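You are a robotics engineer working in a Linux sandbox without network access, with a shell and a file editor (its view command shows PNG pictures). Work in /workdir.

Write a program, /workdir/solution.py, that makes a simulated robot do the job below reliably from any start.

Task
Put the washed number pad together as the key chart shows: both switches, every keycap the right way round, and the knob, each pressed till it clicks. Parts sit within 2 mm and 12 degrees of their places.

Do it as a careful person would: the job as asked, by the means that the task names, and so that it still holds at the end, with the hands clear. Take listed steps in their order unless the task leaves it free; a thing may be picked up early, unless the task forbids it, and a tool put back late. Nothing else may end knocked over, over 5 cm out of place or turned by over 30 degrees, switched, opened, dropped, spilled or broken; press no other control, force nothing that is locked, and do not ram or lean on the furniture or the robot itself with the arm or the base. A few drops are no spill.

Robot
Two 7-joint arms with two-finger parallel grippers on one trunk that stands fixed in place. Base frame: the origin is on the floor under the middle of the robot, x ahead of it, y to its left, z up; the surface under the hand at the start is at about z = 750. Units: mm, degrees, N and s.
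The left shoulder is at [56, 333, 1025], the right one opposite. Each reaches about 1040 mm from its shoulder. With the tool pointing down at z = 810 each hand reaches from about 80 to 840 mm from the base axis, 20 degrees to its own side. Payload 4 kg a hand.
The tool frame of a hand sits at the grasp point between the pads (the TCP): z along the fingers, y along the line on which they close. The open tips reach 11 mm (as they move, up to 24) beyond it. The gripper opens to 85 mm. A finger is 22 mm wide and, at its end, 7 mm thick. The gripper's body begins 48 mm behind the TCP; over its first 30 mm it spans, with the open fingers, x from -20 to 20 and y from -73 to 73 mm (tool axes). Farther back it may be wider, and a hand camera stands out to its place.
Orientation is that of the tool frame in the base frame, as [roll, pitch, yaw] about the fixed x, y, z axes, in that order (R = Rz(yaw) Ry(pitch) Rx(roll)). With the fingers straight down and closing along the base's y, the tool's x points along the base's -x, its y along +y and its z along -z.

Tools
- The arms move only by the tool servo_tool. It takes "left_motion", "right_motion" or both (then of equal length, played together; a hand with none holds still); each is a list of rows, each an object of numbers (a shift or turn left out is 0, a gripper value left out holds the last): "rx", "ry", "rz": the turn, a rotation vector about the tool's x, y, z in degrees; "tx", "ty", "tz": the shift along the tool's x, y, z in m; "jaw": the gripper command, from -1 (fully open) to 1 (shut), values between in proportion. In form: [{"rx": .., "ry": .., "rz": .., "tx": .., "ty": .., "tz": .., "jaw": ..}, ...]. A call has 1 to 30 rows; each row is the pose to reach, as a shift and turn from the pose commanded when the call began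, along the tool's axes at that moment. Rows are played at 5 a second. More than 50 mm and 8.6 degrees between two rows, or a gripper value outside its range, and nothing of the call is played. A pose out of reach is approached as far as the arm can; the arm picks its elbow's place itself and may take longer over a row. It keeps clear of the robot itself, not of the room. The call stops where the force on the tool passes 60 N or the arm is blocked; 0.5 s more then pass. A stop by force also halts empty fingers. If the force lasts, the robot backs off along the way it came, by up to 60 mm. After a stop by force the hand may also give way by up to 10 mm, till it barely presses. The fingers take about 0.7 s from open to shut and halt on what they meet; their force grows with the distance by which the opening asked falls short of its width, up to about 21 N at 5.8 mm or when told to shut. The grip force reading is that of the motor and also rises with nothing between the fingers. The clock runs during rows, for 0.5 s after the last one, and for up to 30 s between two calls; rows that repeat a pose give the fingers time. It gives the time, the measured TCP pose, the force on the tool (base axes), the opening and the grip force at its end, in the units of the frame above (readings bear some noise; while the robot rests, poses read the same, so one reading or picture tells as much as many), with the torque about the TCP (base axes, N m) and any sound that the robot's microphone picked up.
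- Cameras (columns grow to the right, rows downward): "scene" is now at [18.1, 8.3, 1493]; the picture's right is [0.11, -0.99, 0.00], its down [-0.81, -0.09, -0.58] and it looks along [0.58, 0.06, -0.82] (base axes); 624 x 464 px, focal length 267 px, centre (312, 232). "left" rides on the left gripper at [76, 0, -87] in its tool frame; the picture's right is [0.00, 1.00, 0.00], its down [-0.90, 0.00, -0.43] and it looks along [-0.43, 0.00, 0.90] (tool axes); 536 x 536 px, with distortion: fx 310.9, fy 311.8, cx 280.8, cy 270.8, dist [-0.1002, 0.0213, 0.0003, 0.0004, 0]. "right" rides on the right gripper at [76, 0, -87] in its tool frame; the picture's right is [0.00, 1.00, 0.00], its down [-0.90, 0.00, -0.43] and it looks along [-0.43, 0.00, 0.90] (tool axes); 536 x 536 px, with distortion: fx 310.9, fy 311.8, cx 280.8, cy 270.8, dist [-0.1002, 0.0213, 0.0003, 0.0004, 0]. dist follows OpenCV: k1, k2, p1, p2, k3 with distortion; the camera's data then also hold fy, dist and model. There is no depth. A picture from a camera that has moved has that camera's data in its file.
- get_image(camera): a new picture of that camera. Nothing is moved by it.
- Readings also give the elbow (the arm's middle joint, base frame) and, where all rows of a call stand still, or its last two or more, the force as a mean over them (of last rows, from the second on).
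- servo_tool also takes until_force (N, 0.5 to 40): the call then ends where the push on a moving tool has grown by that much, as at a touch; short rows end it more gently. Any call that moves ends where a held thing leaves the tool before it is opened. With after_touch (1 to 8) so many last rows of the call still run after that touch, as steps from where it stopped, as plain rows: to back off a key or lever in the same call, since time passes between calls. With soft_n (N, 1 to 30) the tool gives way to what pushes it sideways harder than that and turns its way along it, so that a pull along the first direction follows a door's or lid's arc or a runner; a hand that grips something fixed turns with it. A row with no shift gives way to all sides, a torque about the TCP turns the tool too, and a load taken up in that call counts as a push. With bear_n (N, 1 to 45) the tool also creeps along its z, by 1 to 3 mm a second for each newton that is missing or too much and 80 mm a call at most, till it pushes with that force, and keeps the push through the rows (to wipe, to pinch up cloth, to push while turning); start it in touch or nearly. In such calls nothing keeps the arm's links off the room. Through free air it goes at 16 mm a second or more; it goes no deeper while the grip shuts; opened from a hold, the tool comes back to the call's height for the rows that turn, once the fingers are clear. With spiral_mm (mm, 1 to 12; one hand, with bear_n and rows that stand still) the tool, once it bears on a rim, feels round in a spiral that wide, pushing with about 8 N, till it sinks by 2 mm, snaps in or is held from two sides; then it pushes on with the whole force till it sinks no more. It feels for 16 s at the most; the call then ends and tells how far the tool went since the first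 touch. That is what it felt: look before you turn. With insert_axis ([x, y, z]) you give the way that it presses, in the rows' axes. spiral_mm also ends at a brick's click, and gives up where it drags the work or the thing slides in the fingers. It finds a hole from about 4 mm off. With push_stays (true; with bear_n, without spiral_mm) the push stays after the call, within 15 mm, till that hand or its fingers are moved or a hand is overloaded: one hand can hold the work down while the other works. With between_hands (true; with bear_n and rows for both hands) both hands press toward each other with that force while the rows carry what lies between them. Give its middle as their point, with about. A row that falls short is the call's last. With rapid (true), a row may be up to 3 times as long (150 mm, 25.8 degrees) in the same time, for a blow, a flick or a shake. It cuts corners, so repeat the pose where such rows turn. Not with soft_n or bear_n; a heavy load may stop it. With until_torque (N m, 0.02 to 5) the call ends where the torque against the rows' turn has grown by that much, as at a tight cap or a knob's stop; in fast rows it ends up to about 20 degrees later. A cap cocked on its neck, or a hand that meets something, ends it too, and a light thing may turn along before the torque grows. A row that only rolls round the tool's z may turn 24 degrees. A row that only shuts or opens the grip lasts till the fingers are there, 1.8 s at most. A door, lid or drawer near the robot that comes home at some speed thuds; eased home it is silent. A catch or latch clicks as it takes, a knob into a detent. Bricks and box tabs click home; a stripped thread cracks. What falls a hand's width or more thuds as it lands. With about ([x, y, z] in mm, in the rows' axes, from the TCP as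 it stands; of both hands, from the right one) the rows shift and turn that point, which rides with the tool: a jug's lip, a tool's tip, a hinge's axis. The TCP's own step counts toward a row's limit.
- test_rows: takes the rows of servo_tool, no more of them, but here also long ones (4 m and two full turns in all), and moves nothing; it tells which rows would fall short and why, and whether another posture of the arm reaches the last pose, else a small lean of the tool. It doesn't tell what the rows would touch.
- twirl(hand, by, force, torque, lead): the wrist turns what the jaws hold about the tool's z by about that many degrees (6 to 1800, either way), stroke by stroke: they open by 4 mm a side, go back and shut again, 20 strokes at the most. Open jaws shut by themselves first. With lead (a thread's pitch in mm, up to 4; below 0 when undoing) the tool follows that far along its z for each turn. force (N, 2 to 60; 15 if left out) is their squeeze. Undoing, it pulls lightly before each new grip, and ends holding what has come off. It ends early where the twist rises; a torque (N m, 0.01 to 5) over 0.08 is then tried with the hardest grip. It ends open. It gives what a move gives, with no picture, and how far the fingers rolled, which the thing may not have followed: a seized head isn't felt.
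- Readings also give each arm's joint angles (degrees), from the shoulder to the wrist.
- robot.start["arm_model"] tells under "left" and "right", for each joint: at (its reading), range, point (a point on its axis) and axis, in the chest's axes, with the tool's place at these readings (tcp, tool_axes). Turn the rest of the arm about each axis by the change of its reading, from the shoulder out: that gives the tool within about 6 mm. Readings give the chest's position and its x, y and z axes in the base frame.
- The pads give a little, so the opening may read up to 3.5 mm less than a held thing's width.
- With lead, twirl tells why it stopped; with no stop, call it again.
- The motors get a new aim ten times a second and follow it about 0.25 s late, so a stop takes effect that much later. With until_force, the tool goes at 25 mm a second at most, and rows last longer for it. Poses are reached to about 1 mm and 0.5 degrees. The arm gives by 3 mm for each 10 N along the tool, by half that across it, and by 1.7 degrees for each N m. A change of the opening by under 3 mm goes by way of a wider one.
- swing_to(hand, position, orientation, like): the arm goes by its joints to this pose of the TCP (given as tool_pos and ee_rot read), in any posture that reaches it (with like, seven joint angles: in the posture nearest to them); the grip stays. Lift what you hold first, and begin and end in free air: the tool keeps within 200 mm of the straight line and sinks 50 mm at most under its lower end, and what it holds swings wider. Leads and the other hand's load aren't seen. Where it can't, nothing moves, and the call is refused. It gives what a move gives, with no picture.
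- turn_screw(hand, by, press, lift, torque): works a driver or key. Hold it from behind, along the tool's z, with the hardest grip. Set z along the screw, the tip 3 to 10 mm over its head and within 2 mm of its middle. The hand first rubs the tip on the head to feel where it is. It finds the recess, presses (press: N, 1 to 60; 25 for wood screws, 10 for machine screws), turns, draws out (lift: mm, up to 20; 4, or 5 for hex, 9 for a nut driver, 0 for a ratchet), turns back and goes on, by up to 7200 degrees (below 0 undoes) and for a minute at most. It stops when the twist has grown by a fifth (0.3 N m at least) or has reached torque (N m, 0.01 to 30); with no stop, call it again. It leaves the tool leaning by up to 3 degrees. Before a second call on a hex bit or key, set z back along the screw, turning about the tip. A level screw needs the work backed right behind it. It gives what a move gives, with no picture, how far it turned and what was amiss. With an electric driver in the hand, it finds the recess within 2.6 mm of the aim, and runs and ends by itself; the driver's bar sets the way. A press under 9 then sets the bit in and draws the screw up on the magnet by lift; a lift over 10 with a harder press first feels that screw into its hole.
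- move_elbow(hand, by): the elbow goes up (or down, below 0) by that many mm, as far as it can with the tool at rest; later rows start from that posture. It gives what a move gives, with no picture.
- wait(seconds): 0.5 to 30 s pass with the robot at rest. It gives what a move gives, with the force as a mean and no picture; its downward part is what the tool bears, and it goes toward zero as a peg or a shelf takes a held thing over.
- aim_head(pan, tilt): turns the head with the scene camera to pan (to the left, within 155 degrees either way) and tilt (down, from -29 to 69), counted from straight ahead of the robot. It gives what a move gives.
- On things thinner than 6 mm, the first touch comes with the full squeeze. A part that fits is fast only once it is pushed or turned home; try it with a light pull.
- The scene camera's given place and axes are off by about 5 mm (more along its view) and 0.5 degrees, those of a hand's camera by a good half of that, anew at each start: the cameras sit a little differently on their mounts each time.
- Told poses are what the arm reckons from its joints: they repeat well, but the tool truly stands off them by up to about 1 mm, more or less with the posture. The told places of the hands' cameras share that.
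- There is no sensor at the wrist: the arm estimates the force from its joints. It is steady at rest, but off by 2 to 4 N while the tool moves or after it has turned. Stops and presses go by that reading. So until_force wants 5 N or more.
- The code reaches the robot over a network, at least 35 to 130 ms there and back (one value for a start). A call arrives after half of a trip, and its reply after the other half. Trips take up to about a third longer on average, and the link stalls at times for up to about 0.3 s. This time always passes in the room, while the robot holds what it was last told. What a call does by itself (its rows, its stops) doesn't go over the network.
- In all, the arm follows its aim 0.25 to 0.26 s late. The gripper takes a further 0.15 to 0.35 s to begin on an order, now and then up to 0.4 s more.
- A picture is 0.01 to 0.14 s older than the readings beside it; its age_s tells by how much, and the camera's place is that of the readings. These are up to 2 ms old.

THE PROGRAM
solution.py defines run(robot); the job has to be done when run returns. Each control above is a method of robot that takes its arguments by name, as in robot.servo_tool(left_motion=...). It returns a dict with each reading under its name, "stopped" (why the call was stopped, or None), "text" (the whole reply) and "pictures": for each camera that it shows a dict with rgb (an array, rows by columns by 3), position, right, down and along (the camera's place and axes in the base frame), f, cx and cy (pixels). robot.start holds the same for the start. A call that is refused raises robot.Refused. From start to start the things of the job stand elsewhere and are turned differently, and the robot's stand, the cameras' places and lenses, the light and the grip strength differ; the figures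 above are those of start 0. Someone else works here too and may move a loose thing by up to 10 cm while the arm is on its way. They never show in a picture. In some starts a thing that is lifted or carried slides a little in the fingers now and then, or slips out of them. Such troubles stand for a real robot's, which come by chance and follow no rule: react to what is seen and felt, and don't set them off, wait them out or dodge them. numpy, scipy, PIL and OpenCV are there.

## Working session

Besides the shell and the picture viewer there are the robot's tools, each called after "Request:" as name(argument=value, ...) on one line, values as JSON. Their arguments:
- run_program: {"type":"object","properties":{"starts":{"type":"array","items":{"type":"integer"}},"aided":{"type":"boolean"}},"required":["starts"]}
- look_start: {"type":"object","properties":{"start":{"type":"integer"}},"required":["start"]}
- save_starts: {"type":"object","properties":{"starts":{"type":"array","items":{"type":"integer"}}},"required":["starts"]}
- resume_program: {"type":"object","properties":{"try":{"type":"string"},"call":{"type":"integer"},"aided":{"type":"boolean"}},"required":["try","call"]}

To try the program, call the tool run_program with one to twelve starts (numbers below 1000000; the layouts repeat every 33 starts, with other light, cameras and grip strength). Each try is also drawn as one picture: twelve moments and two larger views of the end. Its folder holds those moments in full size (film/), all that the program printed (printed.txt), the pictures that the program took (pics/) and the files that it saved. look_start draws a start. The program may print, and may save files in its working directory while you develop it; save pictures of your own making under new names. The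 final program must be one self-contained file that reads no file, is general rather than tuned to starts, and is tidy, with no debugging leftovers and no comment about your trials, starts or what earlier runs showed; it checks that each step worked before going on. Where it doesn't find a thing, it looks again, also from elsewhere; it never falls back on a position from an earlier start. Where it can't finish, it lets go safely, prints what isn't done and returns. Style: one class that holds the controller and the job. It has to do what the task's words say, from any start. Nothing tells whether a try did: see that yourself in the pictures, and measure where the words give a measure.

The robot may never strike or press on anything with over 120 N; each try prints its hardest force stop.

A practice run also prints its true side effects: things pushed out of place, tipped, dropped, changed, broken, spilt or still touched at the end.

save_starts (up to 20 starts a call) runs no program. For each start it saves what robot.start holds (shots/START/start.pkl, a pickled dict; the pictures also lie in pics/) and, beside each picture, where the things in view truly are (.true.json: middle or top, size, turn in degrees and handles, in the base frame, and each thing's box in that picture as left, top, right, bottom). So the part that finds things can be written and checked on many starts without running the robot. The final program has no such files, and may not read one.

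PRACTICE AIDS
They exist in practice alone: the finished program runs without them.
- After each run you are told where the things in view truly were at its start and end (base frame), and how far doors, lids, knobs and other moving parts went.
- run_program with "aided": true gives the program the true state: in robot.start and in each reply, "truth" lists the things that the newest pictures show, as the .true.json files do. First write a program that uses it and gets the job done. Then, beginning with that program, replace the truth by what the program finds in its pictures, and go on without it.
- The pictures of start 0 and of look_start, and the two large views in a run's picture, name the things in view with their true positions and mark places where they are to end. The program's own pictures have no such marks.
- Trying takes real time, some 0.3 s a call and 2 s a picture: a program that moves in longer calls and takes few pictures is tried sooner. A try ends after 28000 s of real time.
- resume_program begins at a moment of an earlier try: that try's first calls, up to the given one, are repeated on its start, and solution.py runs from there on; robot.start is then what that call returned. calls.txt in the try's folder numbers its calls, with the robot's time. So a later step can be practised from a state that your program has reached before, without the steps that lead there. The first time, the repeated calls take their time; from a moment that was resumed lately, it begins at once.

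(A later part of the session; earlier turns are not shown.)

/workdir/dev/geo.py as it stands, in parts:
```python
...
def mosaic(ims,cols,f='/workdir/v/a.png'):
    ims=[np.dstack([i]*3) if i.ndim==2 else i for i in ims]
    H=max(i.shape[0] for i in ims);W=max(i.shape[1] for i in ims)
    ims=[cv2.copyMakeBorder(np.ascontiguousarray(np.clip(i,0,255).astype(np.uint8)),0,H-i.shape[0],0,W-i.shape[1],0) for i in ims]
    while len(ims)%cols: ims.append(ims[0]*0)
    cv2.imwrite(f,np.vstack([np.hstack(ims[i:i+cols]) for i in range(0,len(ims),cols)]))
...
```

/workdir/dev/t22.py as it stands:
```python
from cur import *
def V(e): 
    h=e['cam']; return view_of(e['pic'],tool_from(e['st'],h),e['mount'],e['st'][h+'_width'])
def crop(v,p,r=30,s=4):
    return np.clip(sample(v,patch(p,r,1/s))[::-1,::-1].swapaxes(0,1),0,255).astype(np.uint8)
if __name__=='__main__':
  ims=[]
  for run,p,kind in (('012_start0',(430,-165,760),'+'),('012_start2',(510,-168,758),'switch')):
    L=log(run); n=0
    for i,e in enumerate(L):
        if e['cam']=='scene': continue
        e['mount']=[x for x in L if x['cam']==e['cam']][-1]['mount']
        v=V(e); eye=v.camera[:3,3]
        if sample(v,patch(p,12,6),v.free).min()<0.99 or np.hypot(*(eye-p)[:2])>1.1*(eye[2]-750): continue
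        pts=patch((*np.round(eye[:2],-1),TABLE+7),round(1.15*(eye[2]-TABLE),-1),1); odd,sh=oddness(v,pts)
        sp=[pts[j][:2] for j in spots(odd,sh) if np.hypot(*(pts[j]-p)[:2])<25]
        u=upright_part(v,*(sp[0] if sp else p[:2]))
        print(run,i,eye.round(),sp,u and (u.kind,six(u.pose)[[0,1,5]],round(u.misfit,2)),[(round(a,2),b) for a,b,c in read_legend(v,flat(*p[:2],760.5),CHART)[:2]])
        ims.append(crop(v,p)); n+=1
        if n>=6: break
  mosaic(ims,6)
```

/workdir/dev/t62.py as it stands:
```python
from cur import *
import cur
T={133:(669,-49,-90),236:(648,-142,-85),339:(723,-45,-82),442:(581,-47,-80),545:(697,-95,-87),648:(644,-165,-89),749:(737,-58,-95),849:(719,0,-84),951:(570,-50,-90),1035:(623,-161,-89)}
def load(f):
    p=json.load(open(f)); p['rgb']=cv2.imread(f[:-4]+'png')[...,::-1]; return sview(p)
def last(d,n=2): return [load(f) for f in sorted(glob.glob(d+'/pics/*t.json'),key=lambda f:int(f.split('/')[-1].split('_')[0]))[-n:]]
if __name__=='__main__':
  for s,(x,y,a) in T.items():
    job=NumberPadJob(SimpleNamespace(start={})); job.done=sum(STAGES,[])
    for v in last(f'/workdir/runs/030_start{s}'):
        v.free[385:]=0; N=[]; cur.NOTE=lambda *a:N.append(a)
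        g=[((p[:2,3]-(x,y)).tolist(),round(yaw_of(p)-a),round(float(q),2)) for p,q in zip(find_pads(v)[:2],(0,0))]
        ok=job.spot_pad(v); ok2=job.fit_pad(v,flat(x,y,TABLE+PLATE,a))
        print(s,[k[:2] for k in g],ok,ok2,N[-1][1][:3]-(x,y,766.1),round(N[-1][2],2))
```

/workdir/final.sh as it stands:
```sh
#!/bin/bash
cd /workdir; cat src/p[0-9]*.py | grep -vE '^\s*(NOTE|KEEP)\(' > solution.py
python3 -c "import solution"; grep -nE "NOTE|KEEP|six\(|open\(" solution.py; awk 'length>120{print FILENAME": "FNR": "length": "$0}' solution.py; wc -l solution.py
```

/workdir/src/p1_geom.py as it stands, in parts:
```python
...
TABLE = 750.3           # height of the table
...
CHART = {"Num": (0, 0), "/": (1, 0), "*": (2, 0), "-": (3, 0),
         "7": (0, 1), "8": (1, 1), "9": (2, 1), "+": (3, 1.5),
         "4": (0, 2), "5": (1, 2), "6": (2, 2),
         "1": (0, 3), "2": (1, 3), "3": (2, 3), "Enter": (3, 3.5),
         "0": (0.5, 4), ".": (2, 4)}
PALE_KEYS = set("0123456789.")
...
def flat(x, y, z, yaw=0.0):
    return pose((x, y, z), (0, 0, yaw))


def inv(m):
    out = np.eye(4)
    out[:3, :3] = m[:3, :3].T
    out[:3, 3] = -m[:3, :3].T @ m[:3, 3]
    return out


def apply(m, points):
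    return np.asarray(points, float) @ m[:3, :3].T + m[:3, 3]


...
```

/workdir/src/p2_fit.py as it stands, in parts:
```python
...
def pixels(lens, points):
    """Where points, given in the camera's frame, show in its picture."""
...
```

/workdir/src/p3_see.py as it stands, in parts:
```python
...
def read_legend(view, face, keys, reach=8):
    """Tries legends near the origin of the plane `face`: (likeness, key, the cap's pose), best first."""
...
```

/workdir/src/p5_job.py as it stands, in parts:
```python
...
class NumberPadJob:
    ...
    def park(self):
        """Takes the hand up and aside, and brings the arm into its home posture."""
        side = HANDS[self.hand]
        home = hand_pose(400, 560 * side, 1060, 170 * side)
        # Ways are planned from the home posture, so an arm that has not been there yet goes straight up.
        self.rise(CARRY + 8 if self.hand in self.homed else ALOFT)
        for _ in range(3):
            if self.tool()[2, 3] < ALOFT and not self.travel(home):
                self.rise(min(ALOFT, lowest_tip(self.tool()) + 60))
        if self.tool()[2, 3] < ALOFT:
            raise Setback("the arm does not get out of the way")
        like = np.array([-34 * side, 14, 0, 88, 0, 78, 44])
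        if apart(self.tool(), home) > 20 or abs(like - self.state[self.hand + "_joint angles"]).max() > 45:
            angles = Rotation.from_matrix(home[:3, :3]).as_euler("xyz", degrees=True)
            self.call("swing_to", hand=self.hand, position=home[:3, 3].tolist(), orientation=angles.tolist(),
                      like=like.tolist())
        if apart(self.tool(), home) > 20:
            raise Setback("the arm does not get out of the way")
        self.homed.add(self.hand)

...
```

Request:
run_program(starts=[1334,2007,2008,2031,2028,2035,2004,27,1227,236], aided=true)

```text
start 1334: the program ran to its end; ended at 42 s after 23 calls; force stops 0; side effects: none; picture: runs/036_start1334/film.png
truly, at the start (base frame, mm): number pad middle [719.0, 54.0, 763.0], turned -86.0 degrees; loose key switch middle [766.0, -64.0, 758.0], turned 67.0 degrees; loose key switch middle [562.0, -143.0, 758.0], turned -23.0 degrees; lock keycap middle [797.0, 201.0, 755.0], turned 169.0 degrees; divide keycap middle [665.0, 246.0, 755.0], turned -107.0 degrees; times keycap middle [575.0, -69.0, 755.0], turned -164.0 degrees; minus keycap middle [730.0, 135.0, 755.0], turned -52.0 degrees; seven keycap middle [620.0, 146.0, 755.0], turned 24.0 degrees; eight keycap middle [574.0, 167.0, 755.0], turned 14.0 degrees; nine keycap middle [591.0, -15.0, 755.0], turned -179.0 degrees; plus keycap middle [585.0, -205.0, 755.0], turned -142.0 degrees; four keycap middle [629.0, 206.0, 755.0], turned -85.0 degrees; five keycap middle [884.0, 85.0, 755.0], turned 48.0 degrees; six keycap middle [790.0, 132.0, 755.0], turned -98.0 degrees; one keycap middle [686.0, -80.0, 755.0], turned -135.0 degrees; two keycap middle [740.0, 203.0, 755.0], turned -155.0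 degrees
truly, at the end (base frame, mm): number pad middle [719.0, 54.0, 763.0], turned -86.0 degrees; loose key switch middle [766.0, -64.0, 758.0], turned 67.0 degrees; loose key switch middle [562.0, -143.0, 758.0], turned -23.0 degrees; lock keycap middle [797.0, 201.0, 755.0], turned 169.0 degrees; divide keycap middle [665.0, 246.0, 755.0], turned -107.0 degrees; times keycap middle [575.0, -69.0, 755.0], turned -164.0 degrees; minus keycap middle [730.0, 135.0, 755.0], turned -52.0 degrees; seven keycap middle [620.0, 146.0, 755.0], turned 24.0 degrees; eight keycap middle [574.0, 167.0, 755.0], turned 14.0 degrees; nine keycap middle [591.0, -15.0, 755.0], turned -179.0 degrees; plus keycap middle [585.0, -205.0, 755.0], turned -142.0 degrees; four keycap middle [629.0, 206.0, 755.0], turned -85.0 degrees; six keycap middle [790.0, 132.0, 755.0], turned -98.0 degrees; one keycap middle [686.0, -80.0, 755.0], turned -135.0 degrees; two keycap middle [740.0, 203.0, 755.0], turned -155.0 degrees; three keycap middle [747.0, 275.0, 755.0], turned 12.0 degrees
time 42.0 missing [] double [] switches 2

start 2007: the program ran to its end; ended at 38 s after 23 calls; force stops 0; side effects: none; picture: runs/036_start2007/film.png
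truly, at the start (base frame, mm): number pad middle [570.0, -50.0, 763.0], turned -90.0 degrees; loose key switch middle [441.0, -93.0, 758.0], turned -98.0 degrees; loose key switch middle [411.0, -185.0, 758.0], turned -91.0 degrees; lock keycap middle [727.0, -6.0, 755.0], turned 122.0 degrees; divide keycap middle [594.0, 262.0, 755.0], turned 24.0 degrees; times keycap middle [453.0, -139.0, 755.0], turned -113.0 degrees; minus keycap middle [622.0, 66.0, 755.0], turned 44.0 degrees; seven keycap middle [453.0, 27.0, 755.0], turned -115.0 degrees; eight keycap middle [488.0, 165.0, 755.0], turned 20.0 degrees; nine keycap middle [519.0, -131.0, 755.0], turned 178.0 degrees; plus keycap middle [417.0, -247.0, 755.0], turned -138.0 degrees; four keycap middle [491.0, 104.0, 755.0], turned -15.0 degrees; five keycap middle [687.0, -48.0, 755.0], turned 126.0 degrees; six keycap middle [625.0, 119.0, 755.0], turned -22.0 degrees; one keycap middle [453.0, -180.0, 755.0], turned 92.0 degrees; two keycap middle [553.0, 71.0, 755.0], turned -70.0 degrees
truly, at the end (base frame, mm): number pad middle [570.0, -50.0, 763.0], turned -90.0 degrees; loose key switch middle [441.0, -93.0, 758.0], turned -98.0 degrees; loose key switch middle [411.0, -185.0, 758.0], turned -91.0 degrees; divide keycap middle [594.0, 262.0, 755.0], turned 24.0 degrees; times keycap middle [453.0, -139.0, 755.0], turned -113.0 degrees; minus keycap middle [622.0, 66.0, 755.0], turned 44.0 degrees; seven keycap middle [453.0, 27.0, 755.0], turned -115.0 degrees; eight keycap middle [488.0, 165.0, 755.0], turned 20.0 degrees; nine keycap middle [519.0, -131.0, 755.0], turned 178.0 degrees; plus keycap middle [417.0, -247.0, 755.0], turned -138.0 degrees; four keycap middle [491.0, 104.0, 755.0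], turned -15.0 degrees; six keycap middle [625.0, 119.0, 755.0], turned -22.0 degrees; one keycap middle [453.0, -180.0, 755.0], turned 92.0 degrees; two keycap middle [553.0, 71.0, 755.0], turned -70.0 degrees; three keycap middle [632.0, 206.0, 755.0], turned -67.0 degrees; enter keycap middle [458.0, -342.0, 755.0], turned -149.0 degrees
time 38.1 missing [] double [] switches 2

start 2008: the program ran to its end; ended at 42 s after 23 calls; force stops 0; side effects: none; picture: runs/036_start2008/film.png
truly, at the start (base frame, mm): number pad middle [715.0, 52.0, 763.0], turned -90.0 degrees; loose key switch middle [592.0, -2.0, 758.0], turned -103.0 degrees; loose key switch middle [638.0, -75.0, 758.0], turned -119.0 degrees; lock keycap middle [611.0, 80.0, 755.0], turned -176.0 degrees; divide keycap middle [715.0, 154.0, 755.0], turned -73.0 degrees; times keycap middle [522.0, -31.0, 755.0], turned -63.0 degrees; minus keycap middle [671.0, 152.0, 755.0], turned -175.0 degrees; seven keycap middle [539.0, 112.0, 755.0], turned 157.0 degrees; eight keycap middle [629.0, 279.0, 755.0], turned -10.0 degrees; nine keycap middle [680.0, -56.0, 755.0], turned 168.0 degrees; plus keycap middle [572.0, -129.0, 755.0], turned -73.0 degrees; four keycap middle [514.0, 164.0, 755.0], turned -102.0 degrees; five keycap middle [738.0, -71.0, 755.0], turned 41.0 degrees; six keycap middle [642.0, 215.0, 755.0], turned -121.0 degrees; one keycap middle [537.0, -85.0, 755.0], turned 176.0 degrees; two keycap middle [597.0, 141.0, 755.0], turned 146.0 degrees
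truly, at the end (base frame, mm): number pad middle [715.0, 52.0, 763.0], turned -90.0 degrees; loose key switch middle [592.0, -2.0, 758.0], turned -103.0 degrees; loose key switch middle [638.0, -75.0, 758.0], turned -119.0 degrees; lock keycap middle [611.0, 80.0, 755.0], turned -176.0 degrees; divide keycap middle [715.0, 154.0, 755.0], turned -73.0 degrees; times keycap middle [522.0, -31.0, 755.0], turned -63.0 degrees; minus keycap middle [671.0, 152.0, 755.0], turned -175.0 degrees; seven keycap middle [539.0, 112.0, 755.0], turned 157.0 degrees; eight keycap middle [629.0, 279.0, 755.0], turned -10.0 degrees; nine keycap middle [680.0, -56.0, 755.0], turned 168.0 degrees; plus keycap middle [572.0, -129.0, 755.0], turned -73.0 degrees; four keycap middle [514.0, 164.0, 755.0], turned -102.0 degrees; five keycap middle [738.0, -71.0, 755.0], turned 41.0 degrees; six keycap middle [642.0, 215.0, 755.0], turned -121.0 degrees; one keycap middle [537.0, -85.0, 755.0], turned 176.0 degrees; two keycap middle [597.0, 141.0, 755.0], turned 146.0 degrees
time 41.6 missing [] double [] switches 2

start 2031: the program ran to its end; ended at 37 s after 22 calls; force stops 0; side effects: none; picture: runs/036_start2031/film.png
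truly, at the start (base frame, mm): number pad middle [607.0, 6.0, 763.0], turned -86.0 degrees; loose key switch middle [708.0, 9.0, 758.0], turned -91.0 degrees; loose key switch middle [590.0, -100.0, 758.0], turned -88.0 degrees; lock keycap middle [786.0, 53.0, 755.0], turned 34.0 degrees; divide keycap middle [565.0, 243.0, 755.0], turned -143.0 degrees; times keycap middle [506.0, -136.0, 755.0], turned 45.0 degrees; minus keycap middle [659.0, 133.0, 755.0], turned -103.0 degrees; seven keycap middle [579.0, 86.0, 755.0], turned 85.0 degrees; eight keycap middle [501.0, 155.0, 755.0], turned -21.0 degrees; nine keycap middle [615.0, -134.0, 755.0], turned -167.0 degrees; plus keycap middle [480.0, -262.0, 755.0], turned 41.0 degrees; four keycap middle [657.0, 177.0, 755.0], turned -87.0 degrees; five keycap middle [708.0, -79.0, 755.0], turned -101.0 degrees; six keycap middle [619.0, 131.0, 755.0], turned -100.0 degrees; one keycap middle [534.0, -95.0, 755.0], turned -152.0 degrees; two keycap middle [479.0, 82.0, 755.0], turned -41.0 degrees
truly, at the end (base frame, mm): number pad middle [607.0, 6.0, 763.0], turned -86.0 degrees; loose key switch middle [708.0, 9.0, 758.0], turned -91.0 degrees; loose key switch middle [590.0, -100.0, 758.0], turned -88.0 degrees; divide keycap middle [565.0, 243.0, 755.0], turned -143.0 degrees; times keycap middle [506.0, -136.0, 755.0], turned 45.0 degrees; minus keycap middle [659.0, 133.0, 755.0], turned -103.0 degrees; seven keycap middle [579.0, 86.0, 755.0], turned 85.0 degrees; eight keycap middle [501.0, 155.0, 755.0], turned -21.0 degrees; nine keycap middle [615.0, -134.0, 755.0], turned -167.0 degrees; plus keycap middle [480.0, -262.0, 755.0], turned 41.0 degrees; four keycap middle [657.0, 177.0, 755.0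], turned -87.0 degrees; five keycap middle [708.0, -79.0, 755.0], turned -101.0 degrees; six keycap middle [619.0, 131.0, 755.0], turned -100.0 degrees; one keycap middle [534.0, -95.0, 755.0], turned -152.0 degrees; two keycap middle [479.0, 82.0, 755.0], turned -41.0 degrees; three keycap middle [601.0, 306.0, 755.0], turned -63.0 degrees
time 36.6 missing [] double [] switches 2

start 2028: the program ran to its end; ended at 37 s after 22 calls; force stops 0; side effects: none; picture: runs/036_start2028/film.png
truly, at the start (base frame, mm): number pad middle [600.0, 38.0, 763.0], turned -93.0 degrees; loose key switch middle [728.0, 9.0, 758.0], turned -74.0 degrees; loose key switch middle [615.0, -91.0, 758.0], turned -117.0 degrees; lock keycap middle [769.0, 196.0, 755.0], turned -179.0 degrees; divide keycap middle [557.0, 257.0, 755.0], turned 66.0 degrees; times keycap middle [486.0, -45.0, 755.0], turned -148.0 degrees; minus keycap middle [653.0, 161.0, 755.0], turned 150.0 degrees; seven keycap middle [487.0, 126.0, 755.0], turned -80.0 degrees; eight keycap middle [480.0, 213.0, 755.0], turned -12.0 degrees; nine keycap middle [484.0, -2.0, 755.0], turned 173.0 degrees; plus keycap middle [503.0, -167.0, 755.0], turned -109.0 degrees; four keycap middle [583.0, 118.0, 755.0], turned -122.0 degrees; five keycap middle [684.0, -57.0, 755.0], turned -33.0 degrees; one keycap middle [586.0, -50.0, 755.0], turned 179.0 degrees; two keycap middle [603.0, 176.0, 755.0], turned -65.0 degrees; three keycap middle [619.0, 294.0, 755.0], turned -143.0 degrees
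truly, at the end (base frame, mm): number pad middle [600.0, 38.0, 763.0], turned -93.0 degrees; loose key switch middle [615.0, -91.0, 758.0], turned -117.0 degrees; divide keycap middle [557.0, 257.0, 755.0], turned 66.0 degrees; times keycap middle [486.0, -45.0, 755.0], turned -148.0 degrees; minus keycap middle [653.0, 161.0, 755.0], turned 150.0 degrees; seven keycap middle [487.0, 126.0, 755.0], turned -80.0 degrees; eight keycap middle [480.0, 213.0, 755.0], turned -12.0 degrees; nine keycap middle [484.0, -2.0, 755.0], turned 173.0 degrees; plus keycap middle [503.0, -167.0, 755.0], turned -109.0 degrees; four keycap middle [583.0, 118.0, 755.0], turned -122.0 degrees; five keycap middle [684.0, -57.0, 755.0], turned -33.0 degrees; one keycap middle [586.0, -50.0, 755.0], turned 179.0 degrees; two keycap middle [603.0, 176.0, 755.0], turned -65.0 degrees; three keycap middle [619.0, 294.0, 755.0], turned -143.0 degrees; enter keycap middle [478.0, -224.0, 755.0], turned -152.0 degrees; zero keycap middle [485.0, 73.0, 755.0], turned 71.0 degrees
time 36.6 missing [] double [] switches 2

start 2035: the program ran to its end; ended at 37 s after 23 calls; force stops 0; side effects: none; picture: runs/036_start2035/film.png
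truly, at the start (base frame, mm): number pad middle [569.0, -133.0, 763.0], turned -90.0 degrees; loose key switch middle [547.0, -280.0, 758.0], turned -89.0 degrees; loose key switch middle [453.0, -254.0, 758.0], turned -68.0 degrees; lock keycap middle [716.0, -61.0, 755.0], turned 173.0 degrees; divide keycap middle [557.0, 60.0, 755.0], turned -88.0 degrees; times keycap middle [427.0, -300.0, 755.0], turned 13.0 degrees; minus keycap middle [596.0, -48.0, 755.0], turned -95.0 degrees; seven keycap middle [438.0, -47.0, 755.0], turned 94.0 degrees; eight keycap middle [465.0, -84.0, 755.0], turned 4.0 degrees; nine keycap middle [491.0, -223.0, 755.0], turned -147.0 degrees; plus keycap middle [426.0, -372.0, 755.0], turned -26.0 degrees; four keycap middle [504.0, 19.0, 755.0], turned -118.0 degrees; five keycap middle [648.0, -262.0, 755.0], turned -78.0 degrees; six keycap middle [632.0, 22.0, 755.0], turned -66.0 degrees; one keycap middle [509.0, -267.0, 755.0], turned -175.0 degrees; two keycap middle [512.0, -48.0, 755.0], turned 165.0 degrees
truly, at the end (base frame, mm): number pad middle [569.0, -133.0, 763.0], turned -90.0 degrees; loose key switch middle [547.0, -280.0, 758.0], turned -89.0 degrees; loose key switch middle [453.0, -254.0, 758.0], turned -68.0 degrees; divide keycap middle [557.0, 60.0, 755.0], turned -88.0 degrees; times keycap middle [427.0, -300.0, 755.0], turned 13.0 degrees; minus keycap middle [596.0, -48.0, 755.0], turned -95.0 degrees; seven keycap middle [438.0, -47.0, 755.0], turned 94.0 degrees; eight keycap middle [465.0, -84.0, 755.0], turned 4.0 degrees; nine keycap middle [491.0, -223.0, 755.0], turned -147.0 degrees; plus keycap middle [426.0, -372.0, 755.0], turned -26.0 degrees; four keycap middle [504.0, 19.0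, 755.0], turned -118.0 degrees; five keycap middle [648.0, -262.0, 755.0], turned -78.0 degrees; six keycap middle [632.0, 22.0, 755.0], turned -66.0 degrees; one keycap middle [509.0, -267.0, 755.0], turned -175.0 degrees; two keycap middle [512.0, -48.0, 755.0], turned 165.0 degrees; three keycap middle [626.0, 82.0, 755.0], turned 178.0 degrees
time 36.6 missing [] double [] switches 2

start 2004: the program ran to its end; ended at 37 s after 23 calls; force stops 0; side effects: none; picture: runs/036_start2004/film.png
truly, at the start (base frame, mm): number pad middle [720.0, 0.0, 763.0], turned -84.0 degrees; loose key switch middle [769.0, -88.0, 758.0], turned -61.0 degrees; loose key switch middle [596.0, -139.0, 758.0], turned -127.0 degrees; lock keycap middle [740.0, 133.0, 755.0], turned 121.0 degrees; divide keycap middle [684.0, 227.0, 755.0], turned -89.0 degrees; times keycap middle [591.0, -56.0, 755.0], turned 146.0 degrees; minus keycap middle [804.0, 112.0, 755.0], turned -138.0 degrees; seven keycap middle [564.0, 15.0, 755.0], turned 85.0 degrees; eight keycap middle [634.0, 238.0, 755.0], turned 44.0 degrees; nine keycap middle [596.0, -102.0, 755.0], turned -169.0 degrees; plus keycap middle [601.0, -202.0, 755.0], turned -92.0 degrees; five keycap middle [722.0, -84.0, 755.0], turned -148.0 degrees; six keycap middle [650.0, 133.0, 755.0], turned -28.0 degrees; one keycap middle [643.0, -136.0, 755.0], turned -172.0 degrees; two keycap middle [611.0, 126.0, 755.0], turned -97.0 degrees; three keycap middle [759.0, 271.0, 755.0], turned -23.0 degrees
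truly, at the end (base frame, mm): number pad middle [720.0, 0.0, 763.0], turned -84.0 degrees; loose key switch middle [769.0, -88.0, 758.0], turned -61.0 degrees; loose key switch middle [596.0, -139.0, 758.0], turned -127.0 degrees; lock keycap middle [740.0, 133.0, 755.0], turned 121.0 degrees; divide keycap middle [684.0, 227.0, 755.0], turned -89.0 degrees; times keycap middle [591.0, -56.0, 755.0], turned 146.0 degrees; minus keycap middle [804.0, 112.0, 755.0], turned -138.0 degrees; seven keycap middle [564.0, 15.0, 755.0], turned 85.0 degrees; eight keycap middle [634.0, 238.0, 755.0], turned 44.0 degrees; nine keycap middle [596.0, -102.0, 755.0], turned -169.0 degrees; plus keycap middle [601.0, -202.0, 755.0], turned -92.0 degrees; four keycap middle [702.0, 93.0, 755.0], turned -104.0 degrees; five keycap middle [722.0, -84.0, 755.0], turned -148.0 degrees; six keycap middle [650.0, 133.0, 755.0], turned -28.0 degrees; one keycap middle [643.0, -136.0, 755.0], turned -172.0 degrees; two keycap middle [611.0, 126.0, 755.0], turned -97.0 degrees
time 36.4 missing [] double [] switches 2

start 27: the program ran to its end; ended at 41 s after 23 calls; force stops 0; side effects: none; picture: runs/036_start27/film.png
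truly, at the start (base frame, mm): number pad middle [570.0, -50.0, 763.0], turned -90.0 degrees; loose key switch middle [441.0, -93.0, 758.0], turned -98.0 degrees; loose key switch middle [411.0, -185.0, 758.0], turned -91.0 degrees; lock keycap middle [727.0, -6.0, 755.0], turned 122.0 degrees; divide keycap middle [594.0, 262.0, 755.0], turned 24.0 degrees; times keycap middle [453.0, -139.0, 755.0], turned -113.0 degrees; minus keycap middle [622.0, 65.0, 755.0], turned 44.0 degrees; seven keycap middle [453.0, 27.0, 755.0], turned -115.0 degrees; eight keycap middle [488.0, 165.0, 755.0], turned 20.0 degrees; nine keycap middle [519.0, -131.0, 755.0], turned 178.0 degrees; plus keycap middle [417.0, -247.0, 755.0], turned -138.0 degrees; four keycap middle [491.0, 104.0, 755.0], turned -15.0 degrees; five keycap middle [687.0, -48.0, 755.0], turned 126.0 degrees; six keycap middle [626.0, 118.0, 755.0], turned -22.0 degrees; one keycap middle [453.0, -181.0, 755.0], turned 92.0 degrees; two keycap middle [553.0, 71.0, 755.0], turned -71.0 degrees
truly, at the end (base frame, mm): number pad middle [570.0, -50.0, 763.0], turned -90.0 degrees; loose key switch middle [441.0, -93.0, 758.0], turned -98.0 degrees; loose key switch middle [411.0, -185.0, 758.0], turned -91.0 degrees; divide keycap middle [594.0, 262.0, 755.0], turned 24.0 degrees; times keycap middle [453.0, -139.0, 755.0], turned -113.0 degrees; minus keycap middle [622.0, 65.0, 755.0], turned 44.0 degrees; seven keycap middle [453.0, 27.0, 755.0], turned -115.0 degrees; eight keycap middle [488.0, 165.0, 755.0], turned 20.0 degrees; nine keycap middle [519.0, -131.0, 755.0], turned 178.0 degrees; plus keycap middle [417.0, -247.0, 755.0], turned -138.0 degrees; four keycap middle [491.0, 104.0, 755.0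], turned -15.0 degrees; six keycap middle [626.0, 118.0, 755.0], turned -22.0 degrees; one keycap middle [453.0, -181.0, 755.0], turned 92.0 degrees; two keycap middle [553.0, 71.0, 755.0], turned -71.0 degrees; three keycap middle [632.0, 206.0, 755.0], turned -67.0 degrees; enter keycap middle [458.0, -342.0, 755.0], turned -149.0 degrees
time 41.3 missing [] double ['Num'] switches 2

start 1227: the program ran to its end; ended at 40 s after 23 calls; force stops 0; side effects: none; picture: runs/036_start1227/film.png
truly, at the start (base frame, mm): number pad middle [660.0, 44.0, 763.0], turned -95.0 degrees; loose key switch middle [767.0, 75.0, 758.0], turned -95.0 degrees; loose key switch middle [558.0, 2.0, 758.0], turned -69.0 degrees; lock keycap middle [730.0, 151.0, 755.0], turned 176.0 degrees; divide keycap middle [713.0, 218.0, 755.0], turned -106.0 degrees; times keycap middle [650.0, -73.0, 755.0], turned -159.0 degrees; minus keycap middle [672.0, 155.0, 755.0], turned -91.0 degrees; seven keycap middle [543.0, 101.0, 755.0], turned -122.0 degrees; eight keycap middle [525.0, 247.0, 755.0], turned 115.0 degrees; nine keycap middle [586.0, -33.0, 755.0], turned 179.0 degrees; plus keycap middle [503.0, -35.0, 755.0], turned -9.0 degrees; four keycap middle [659.0, 240.0, 755.0], turned -62.0 degrees; five keycap middle [725.0, -79.0, 755.0], turned 76.0 degrees; six keycap middle [614.0, 195.0, 755.0], turned -120.0 degrees; one keycap middle [586.0, -77.0, 755.0], turned 8.0 degrees; two keycap middle [609.0, 151.0, 755.0], turned 110.0 degrees
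truly, at the end (base frame, mm): number pad middle [660.0, 44.0, 763.0], turned -95.0 degrees; loose key switch middle [558.0, 2.0, 758.0], turned -69.0 degrees; lock keycap middle [730.0, 151.0, 755.0], turned 176.0 degrees; divide keycap middle [713.0, 218.0, 755.0], turned -106.0 degrees; times keycap middle [650.0, -73.0, 755.0], turned -159.0 degrees; minus keycap middle [672.0, 155.0, 755.0], turned -91.0 degrees; seven keycap middle [543.0, 101.0, 755.0], turned -122.0 degrees; eight keycap middle [525.0, 247.0, 755.0], turned 115.0 degrees; nine keycap middle [586.0, -33.0, 755.0], turned 179.0 degrees; plus keycap middle [503.0, -35.0, 755.0], turned -9.0 degrees; four keycap middle [659.0, 240.0, 755.0], turned -62.0 degrees; five keycap middle [725.0, -79.0, 755.0], turned 76.0 degrees; six keycap middle [614.0, 195.0, 755.0], turned -120.0 degrees; one keycap middle [586.0, -77.0, 755.0], turned 8.0 degrees; two keycap middle [609.0, 151.0, 755.0], turned 110.0 degrees; three keycap middle [687.0, 282.0, 755.0], turned -83.0 degrees
time 39.8 missing [] double [] switches 2

start 236: the program ran to its end; ended at 37 s after 22 calls; force stops 0; side effects: none; picture: runs/036_start236/film.png
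truly, at the start (base frame, mm): number pad middle [648.0, -142.0, 763.0], turned -85.0 degrees; loose key switch middle [628.0, -246.0, 758.0], turned -104.0 degrees; loose key switch middle [588.0, -261.0, 758.0], turned -63.0 degrees; lock keycap middle [641.0, 22.0, 755.0], turned -30.0 degrees; divide keycap middle [609.0, 116.0, 755.0], turned -164.0 degrees; times keycap middle [478.0, -263.0, 755.0], turned -107.0 degrees; minus keycap middle [673.0, -35.0, 755.0], turned -97.0 degrees; seven keycap middle [487.0, -55.0, 755.0], turned -122.0 degrees; eight keycap middle [540.0, 90.0, 755.0], turned -109.0 degrees; nine keycap middle [587.0, -224.0, 755.0], turned -174.0 degrees; plus keycap middle [536.0, -443.0, 755.0], turned 17.0 degrees; four keycap middle [555.0, -17.0, 755.0], turned -91.0 degrees; five keycap middle [671.0, -265.0, 755.0], turned -17.0 degrees; six keycap middle [480.0, -173.0, 755.0], turned -93.0 degrees; one keycap middle [475.0, -306.0, 755.0], turned -99.0 degrees; two keycap middle [516.0, -101.0, 755.0], turned -75.0 degrees
truly, at the end (base frame, mm): number pad middle [648.0, -142.0, 763.0], turned -85.0 degrees; loose key switch middle [628.0, -246.0, 758.0], turned -104.0 degrees; loose key switch middle [588.0, -261.0, 758.0], turned -63.0 degrees; lock keycap middle [641.0, 22.0, 755.0], turned -30.0 degrees; divide keycap middle [609.0, 116.0, 755.0], turned -164.0 degrees; times keycap middle [478.0, -263.0, 755.0], turned -107.0 degrees; minus keycap middle [673.0, -35.0, 755.0], turned -97.0 degrees; seven keycap middle [487.0, -55.0, 755.0], turned -122.0 degrees; eight keycap middle [540.0, 90.0, 755.0], turned -109.0 degrees; nine keycap middle [587.0, -224.0, 755.0], turned -174.0 degrees; plus keycap middle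 [536.0, -443.0, 755.0], turned 17.0 degrees; four keycap middle [555.0, -17.0, 755.0], turned -91.0 degrees; five keycap middle [671.0, -265.0, 755.0], turned -17.0 degrees; six keycap middle [480.0, -173.0, 755.0], turned -93.0 degrees; one keycap middle [475.0, -306.0, 755.0], turned -99.0 degrees; two keycap middle [516.0, -101.0, 755.0], turned -75.0 degrees
time 36.6 missing ['8'] double ['6'] switches 2
```

```bash
cd /workdir; ./final.sh; cd dev; export OMP_NUM_THREADS=1; cat > t77.py <<'E'
from t62 import *
from t22 import crop
cur.NOTE=lambda *a:None
ims=[]
for key,p in (('8',(540,90)),('6',(480,-173)),('9',(587,-224))):
  pt=np.array([*p,TABLE+7.])
  for f in sorted(glob.glob('/workdir/runs/030_start236/pics/*t.json'),key=lambda f:int(f.split('/')[-1].split('_')[0])):
    j=json.load(open(f)); s=np.array(j['position'])-pt
    if np.hypot(*s[:2])>1.1*s[2]: continue
    v=load(f); at=pixels(v.lens,apply(inv(v.camera),pt))
    if not (20<at[0]<516 and 20<at[1]<320): continue
    F=read_legend(v,flat(*p,TABLE+10.2),CHART,8)
    if F[0][0]<0.7 or F[0][1] not in PALE_KEYS: continue
    im=crop(v,pt,20,3.5)[...,::-1].copy(); cv2.putText(im,' '.join(f'{k}:{l:.2f}' for l,k,_ in F[:2]),(1,12),0,0.45,(0,0,0),1); cv2.putText(im,f'{key} d{s@s/s[2]:.0f}',(1,135),0,0.45,(0,0,0),1); ims.append(im)
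mosaic(ims[:45],9)
E
timeout 400 python3 t77.py
```

```text
1633 solution.py
```

View /workdir/v/a.png

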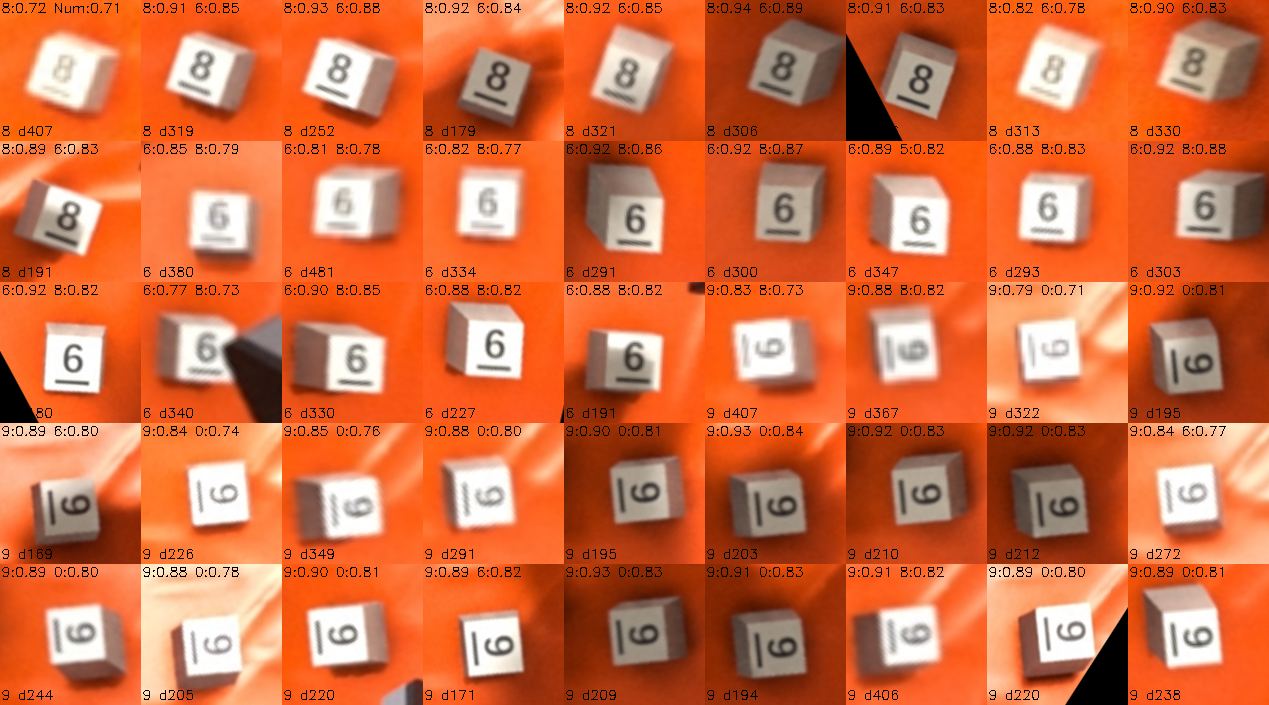

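```bash
cd /workdir; ./final.sh; cp solution.py dev/final_037.py; python3 -m pyflakes solution.py; diff dev/final_032.py solution.py
```

```text
1633 solution.py
603a604,621
> def upright_knob(view, point):
>     """The knob, if it stands near this point: its top is a disc with neither colour nor socket."""
>     middles, grey = patch(along_sight(view, point, 13)[:3, 3] + (0, 0, 15), 8, 0.25).reshape(-1, 1, 3), greyness(view)
>     inner, outer = (sample(view, middles + ring(r, 0), grey) for r in (8.1, 10.7))
>     shown = sample(view, middles + ring(10.7, 0), view.free) > 0.99
>     best, radii = ((inner - outer) * shown).sum(1).argmax(), np.arange(6, 14, 0.25)
>     middle, shown = middles[best, 0], shown[best]
>     if shown.mean() < 0.6:
>         return None
>     edge = np.maximum(-np.gradient(sample(view, middle + [ring(r, 0) for r in radii], grey), axis=0), 1e-4) ** 4
>     rim = (radii @ edge / edge.sum(0))[shown]
>     wobble = abs(rim - np.median(rim)).mean()
>     socket, face = sample(view, middle + [ring(1.5, 0), ring(5.5, 0)]).mean((1, 2))
>     if wobble > 0.45 or not 8.6 < np.median(rim) < 10.1 or socket < 0.7 * face:
>         return None
>     return SimpleNamespace(kind="knob", pose=flat(*middle[:2], TABLE), misfit=wobble, shown=shown.mean())
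> 
> 
616,619c634
<     blurs = np.array([2, 2, 1.2, 1.2, 0.8]) * view.lens[0] / np.linalg.norm(view.camera[:3, 3] - point)
<     knob = fit(view, [solid_of("knob")], along_sight(view, point, 13), (4, 4, 0, 0, 0, 0), blurs, tile=64, fine=3)
<     knob = fit_part(view, "knob", knob.pose, (4, 4, 0, 0, 0, 0))
<     if knob.misfit < 0.28 and knob.colours["top"][2] > 0.8 * knob.colours["top"][0]:
---
>     if knob := upright_knob(view, point):
815a831
>         self.homed = set()          # the arms that have been in their home posture
914c930,931
<         self.rise()
---
>         # Ways are planned from the home posture, so an arm that has not been there yet goes straight up.
>         self.rise(CARRY + 8 if self.hand in self.homed else ALOFT)
916,917c933,934
<             if self.tool()[2, 3] < ALOFT:
<                 self.travel(home)
---
>             if self.tool()[2, 3] < ALOFT and not self.travel(home):
>                 self.rise(min(ALOFT, lowest_tip(self.tool()) + 60))
926a944
>         self.homed.add(self.hand)
python3.13: No module named pyflakes
```

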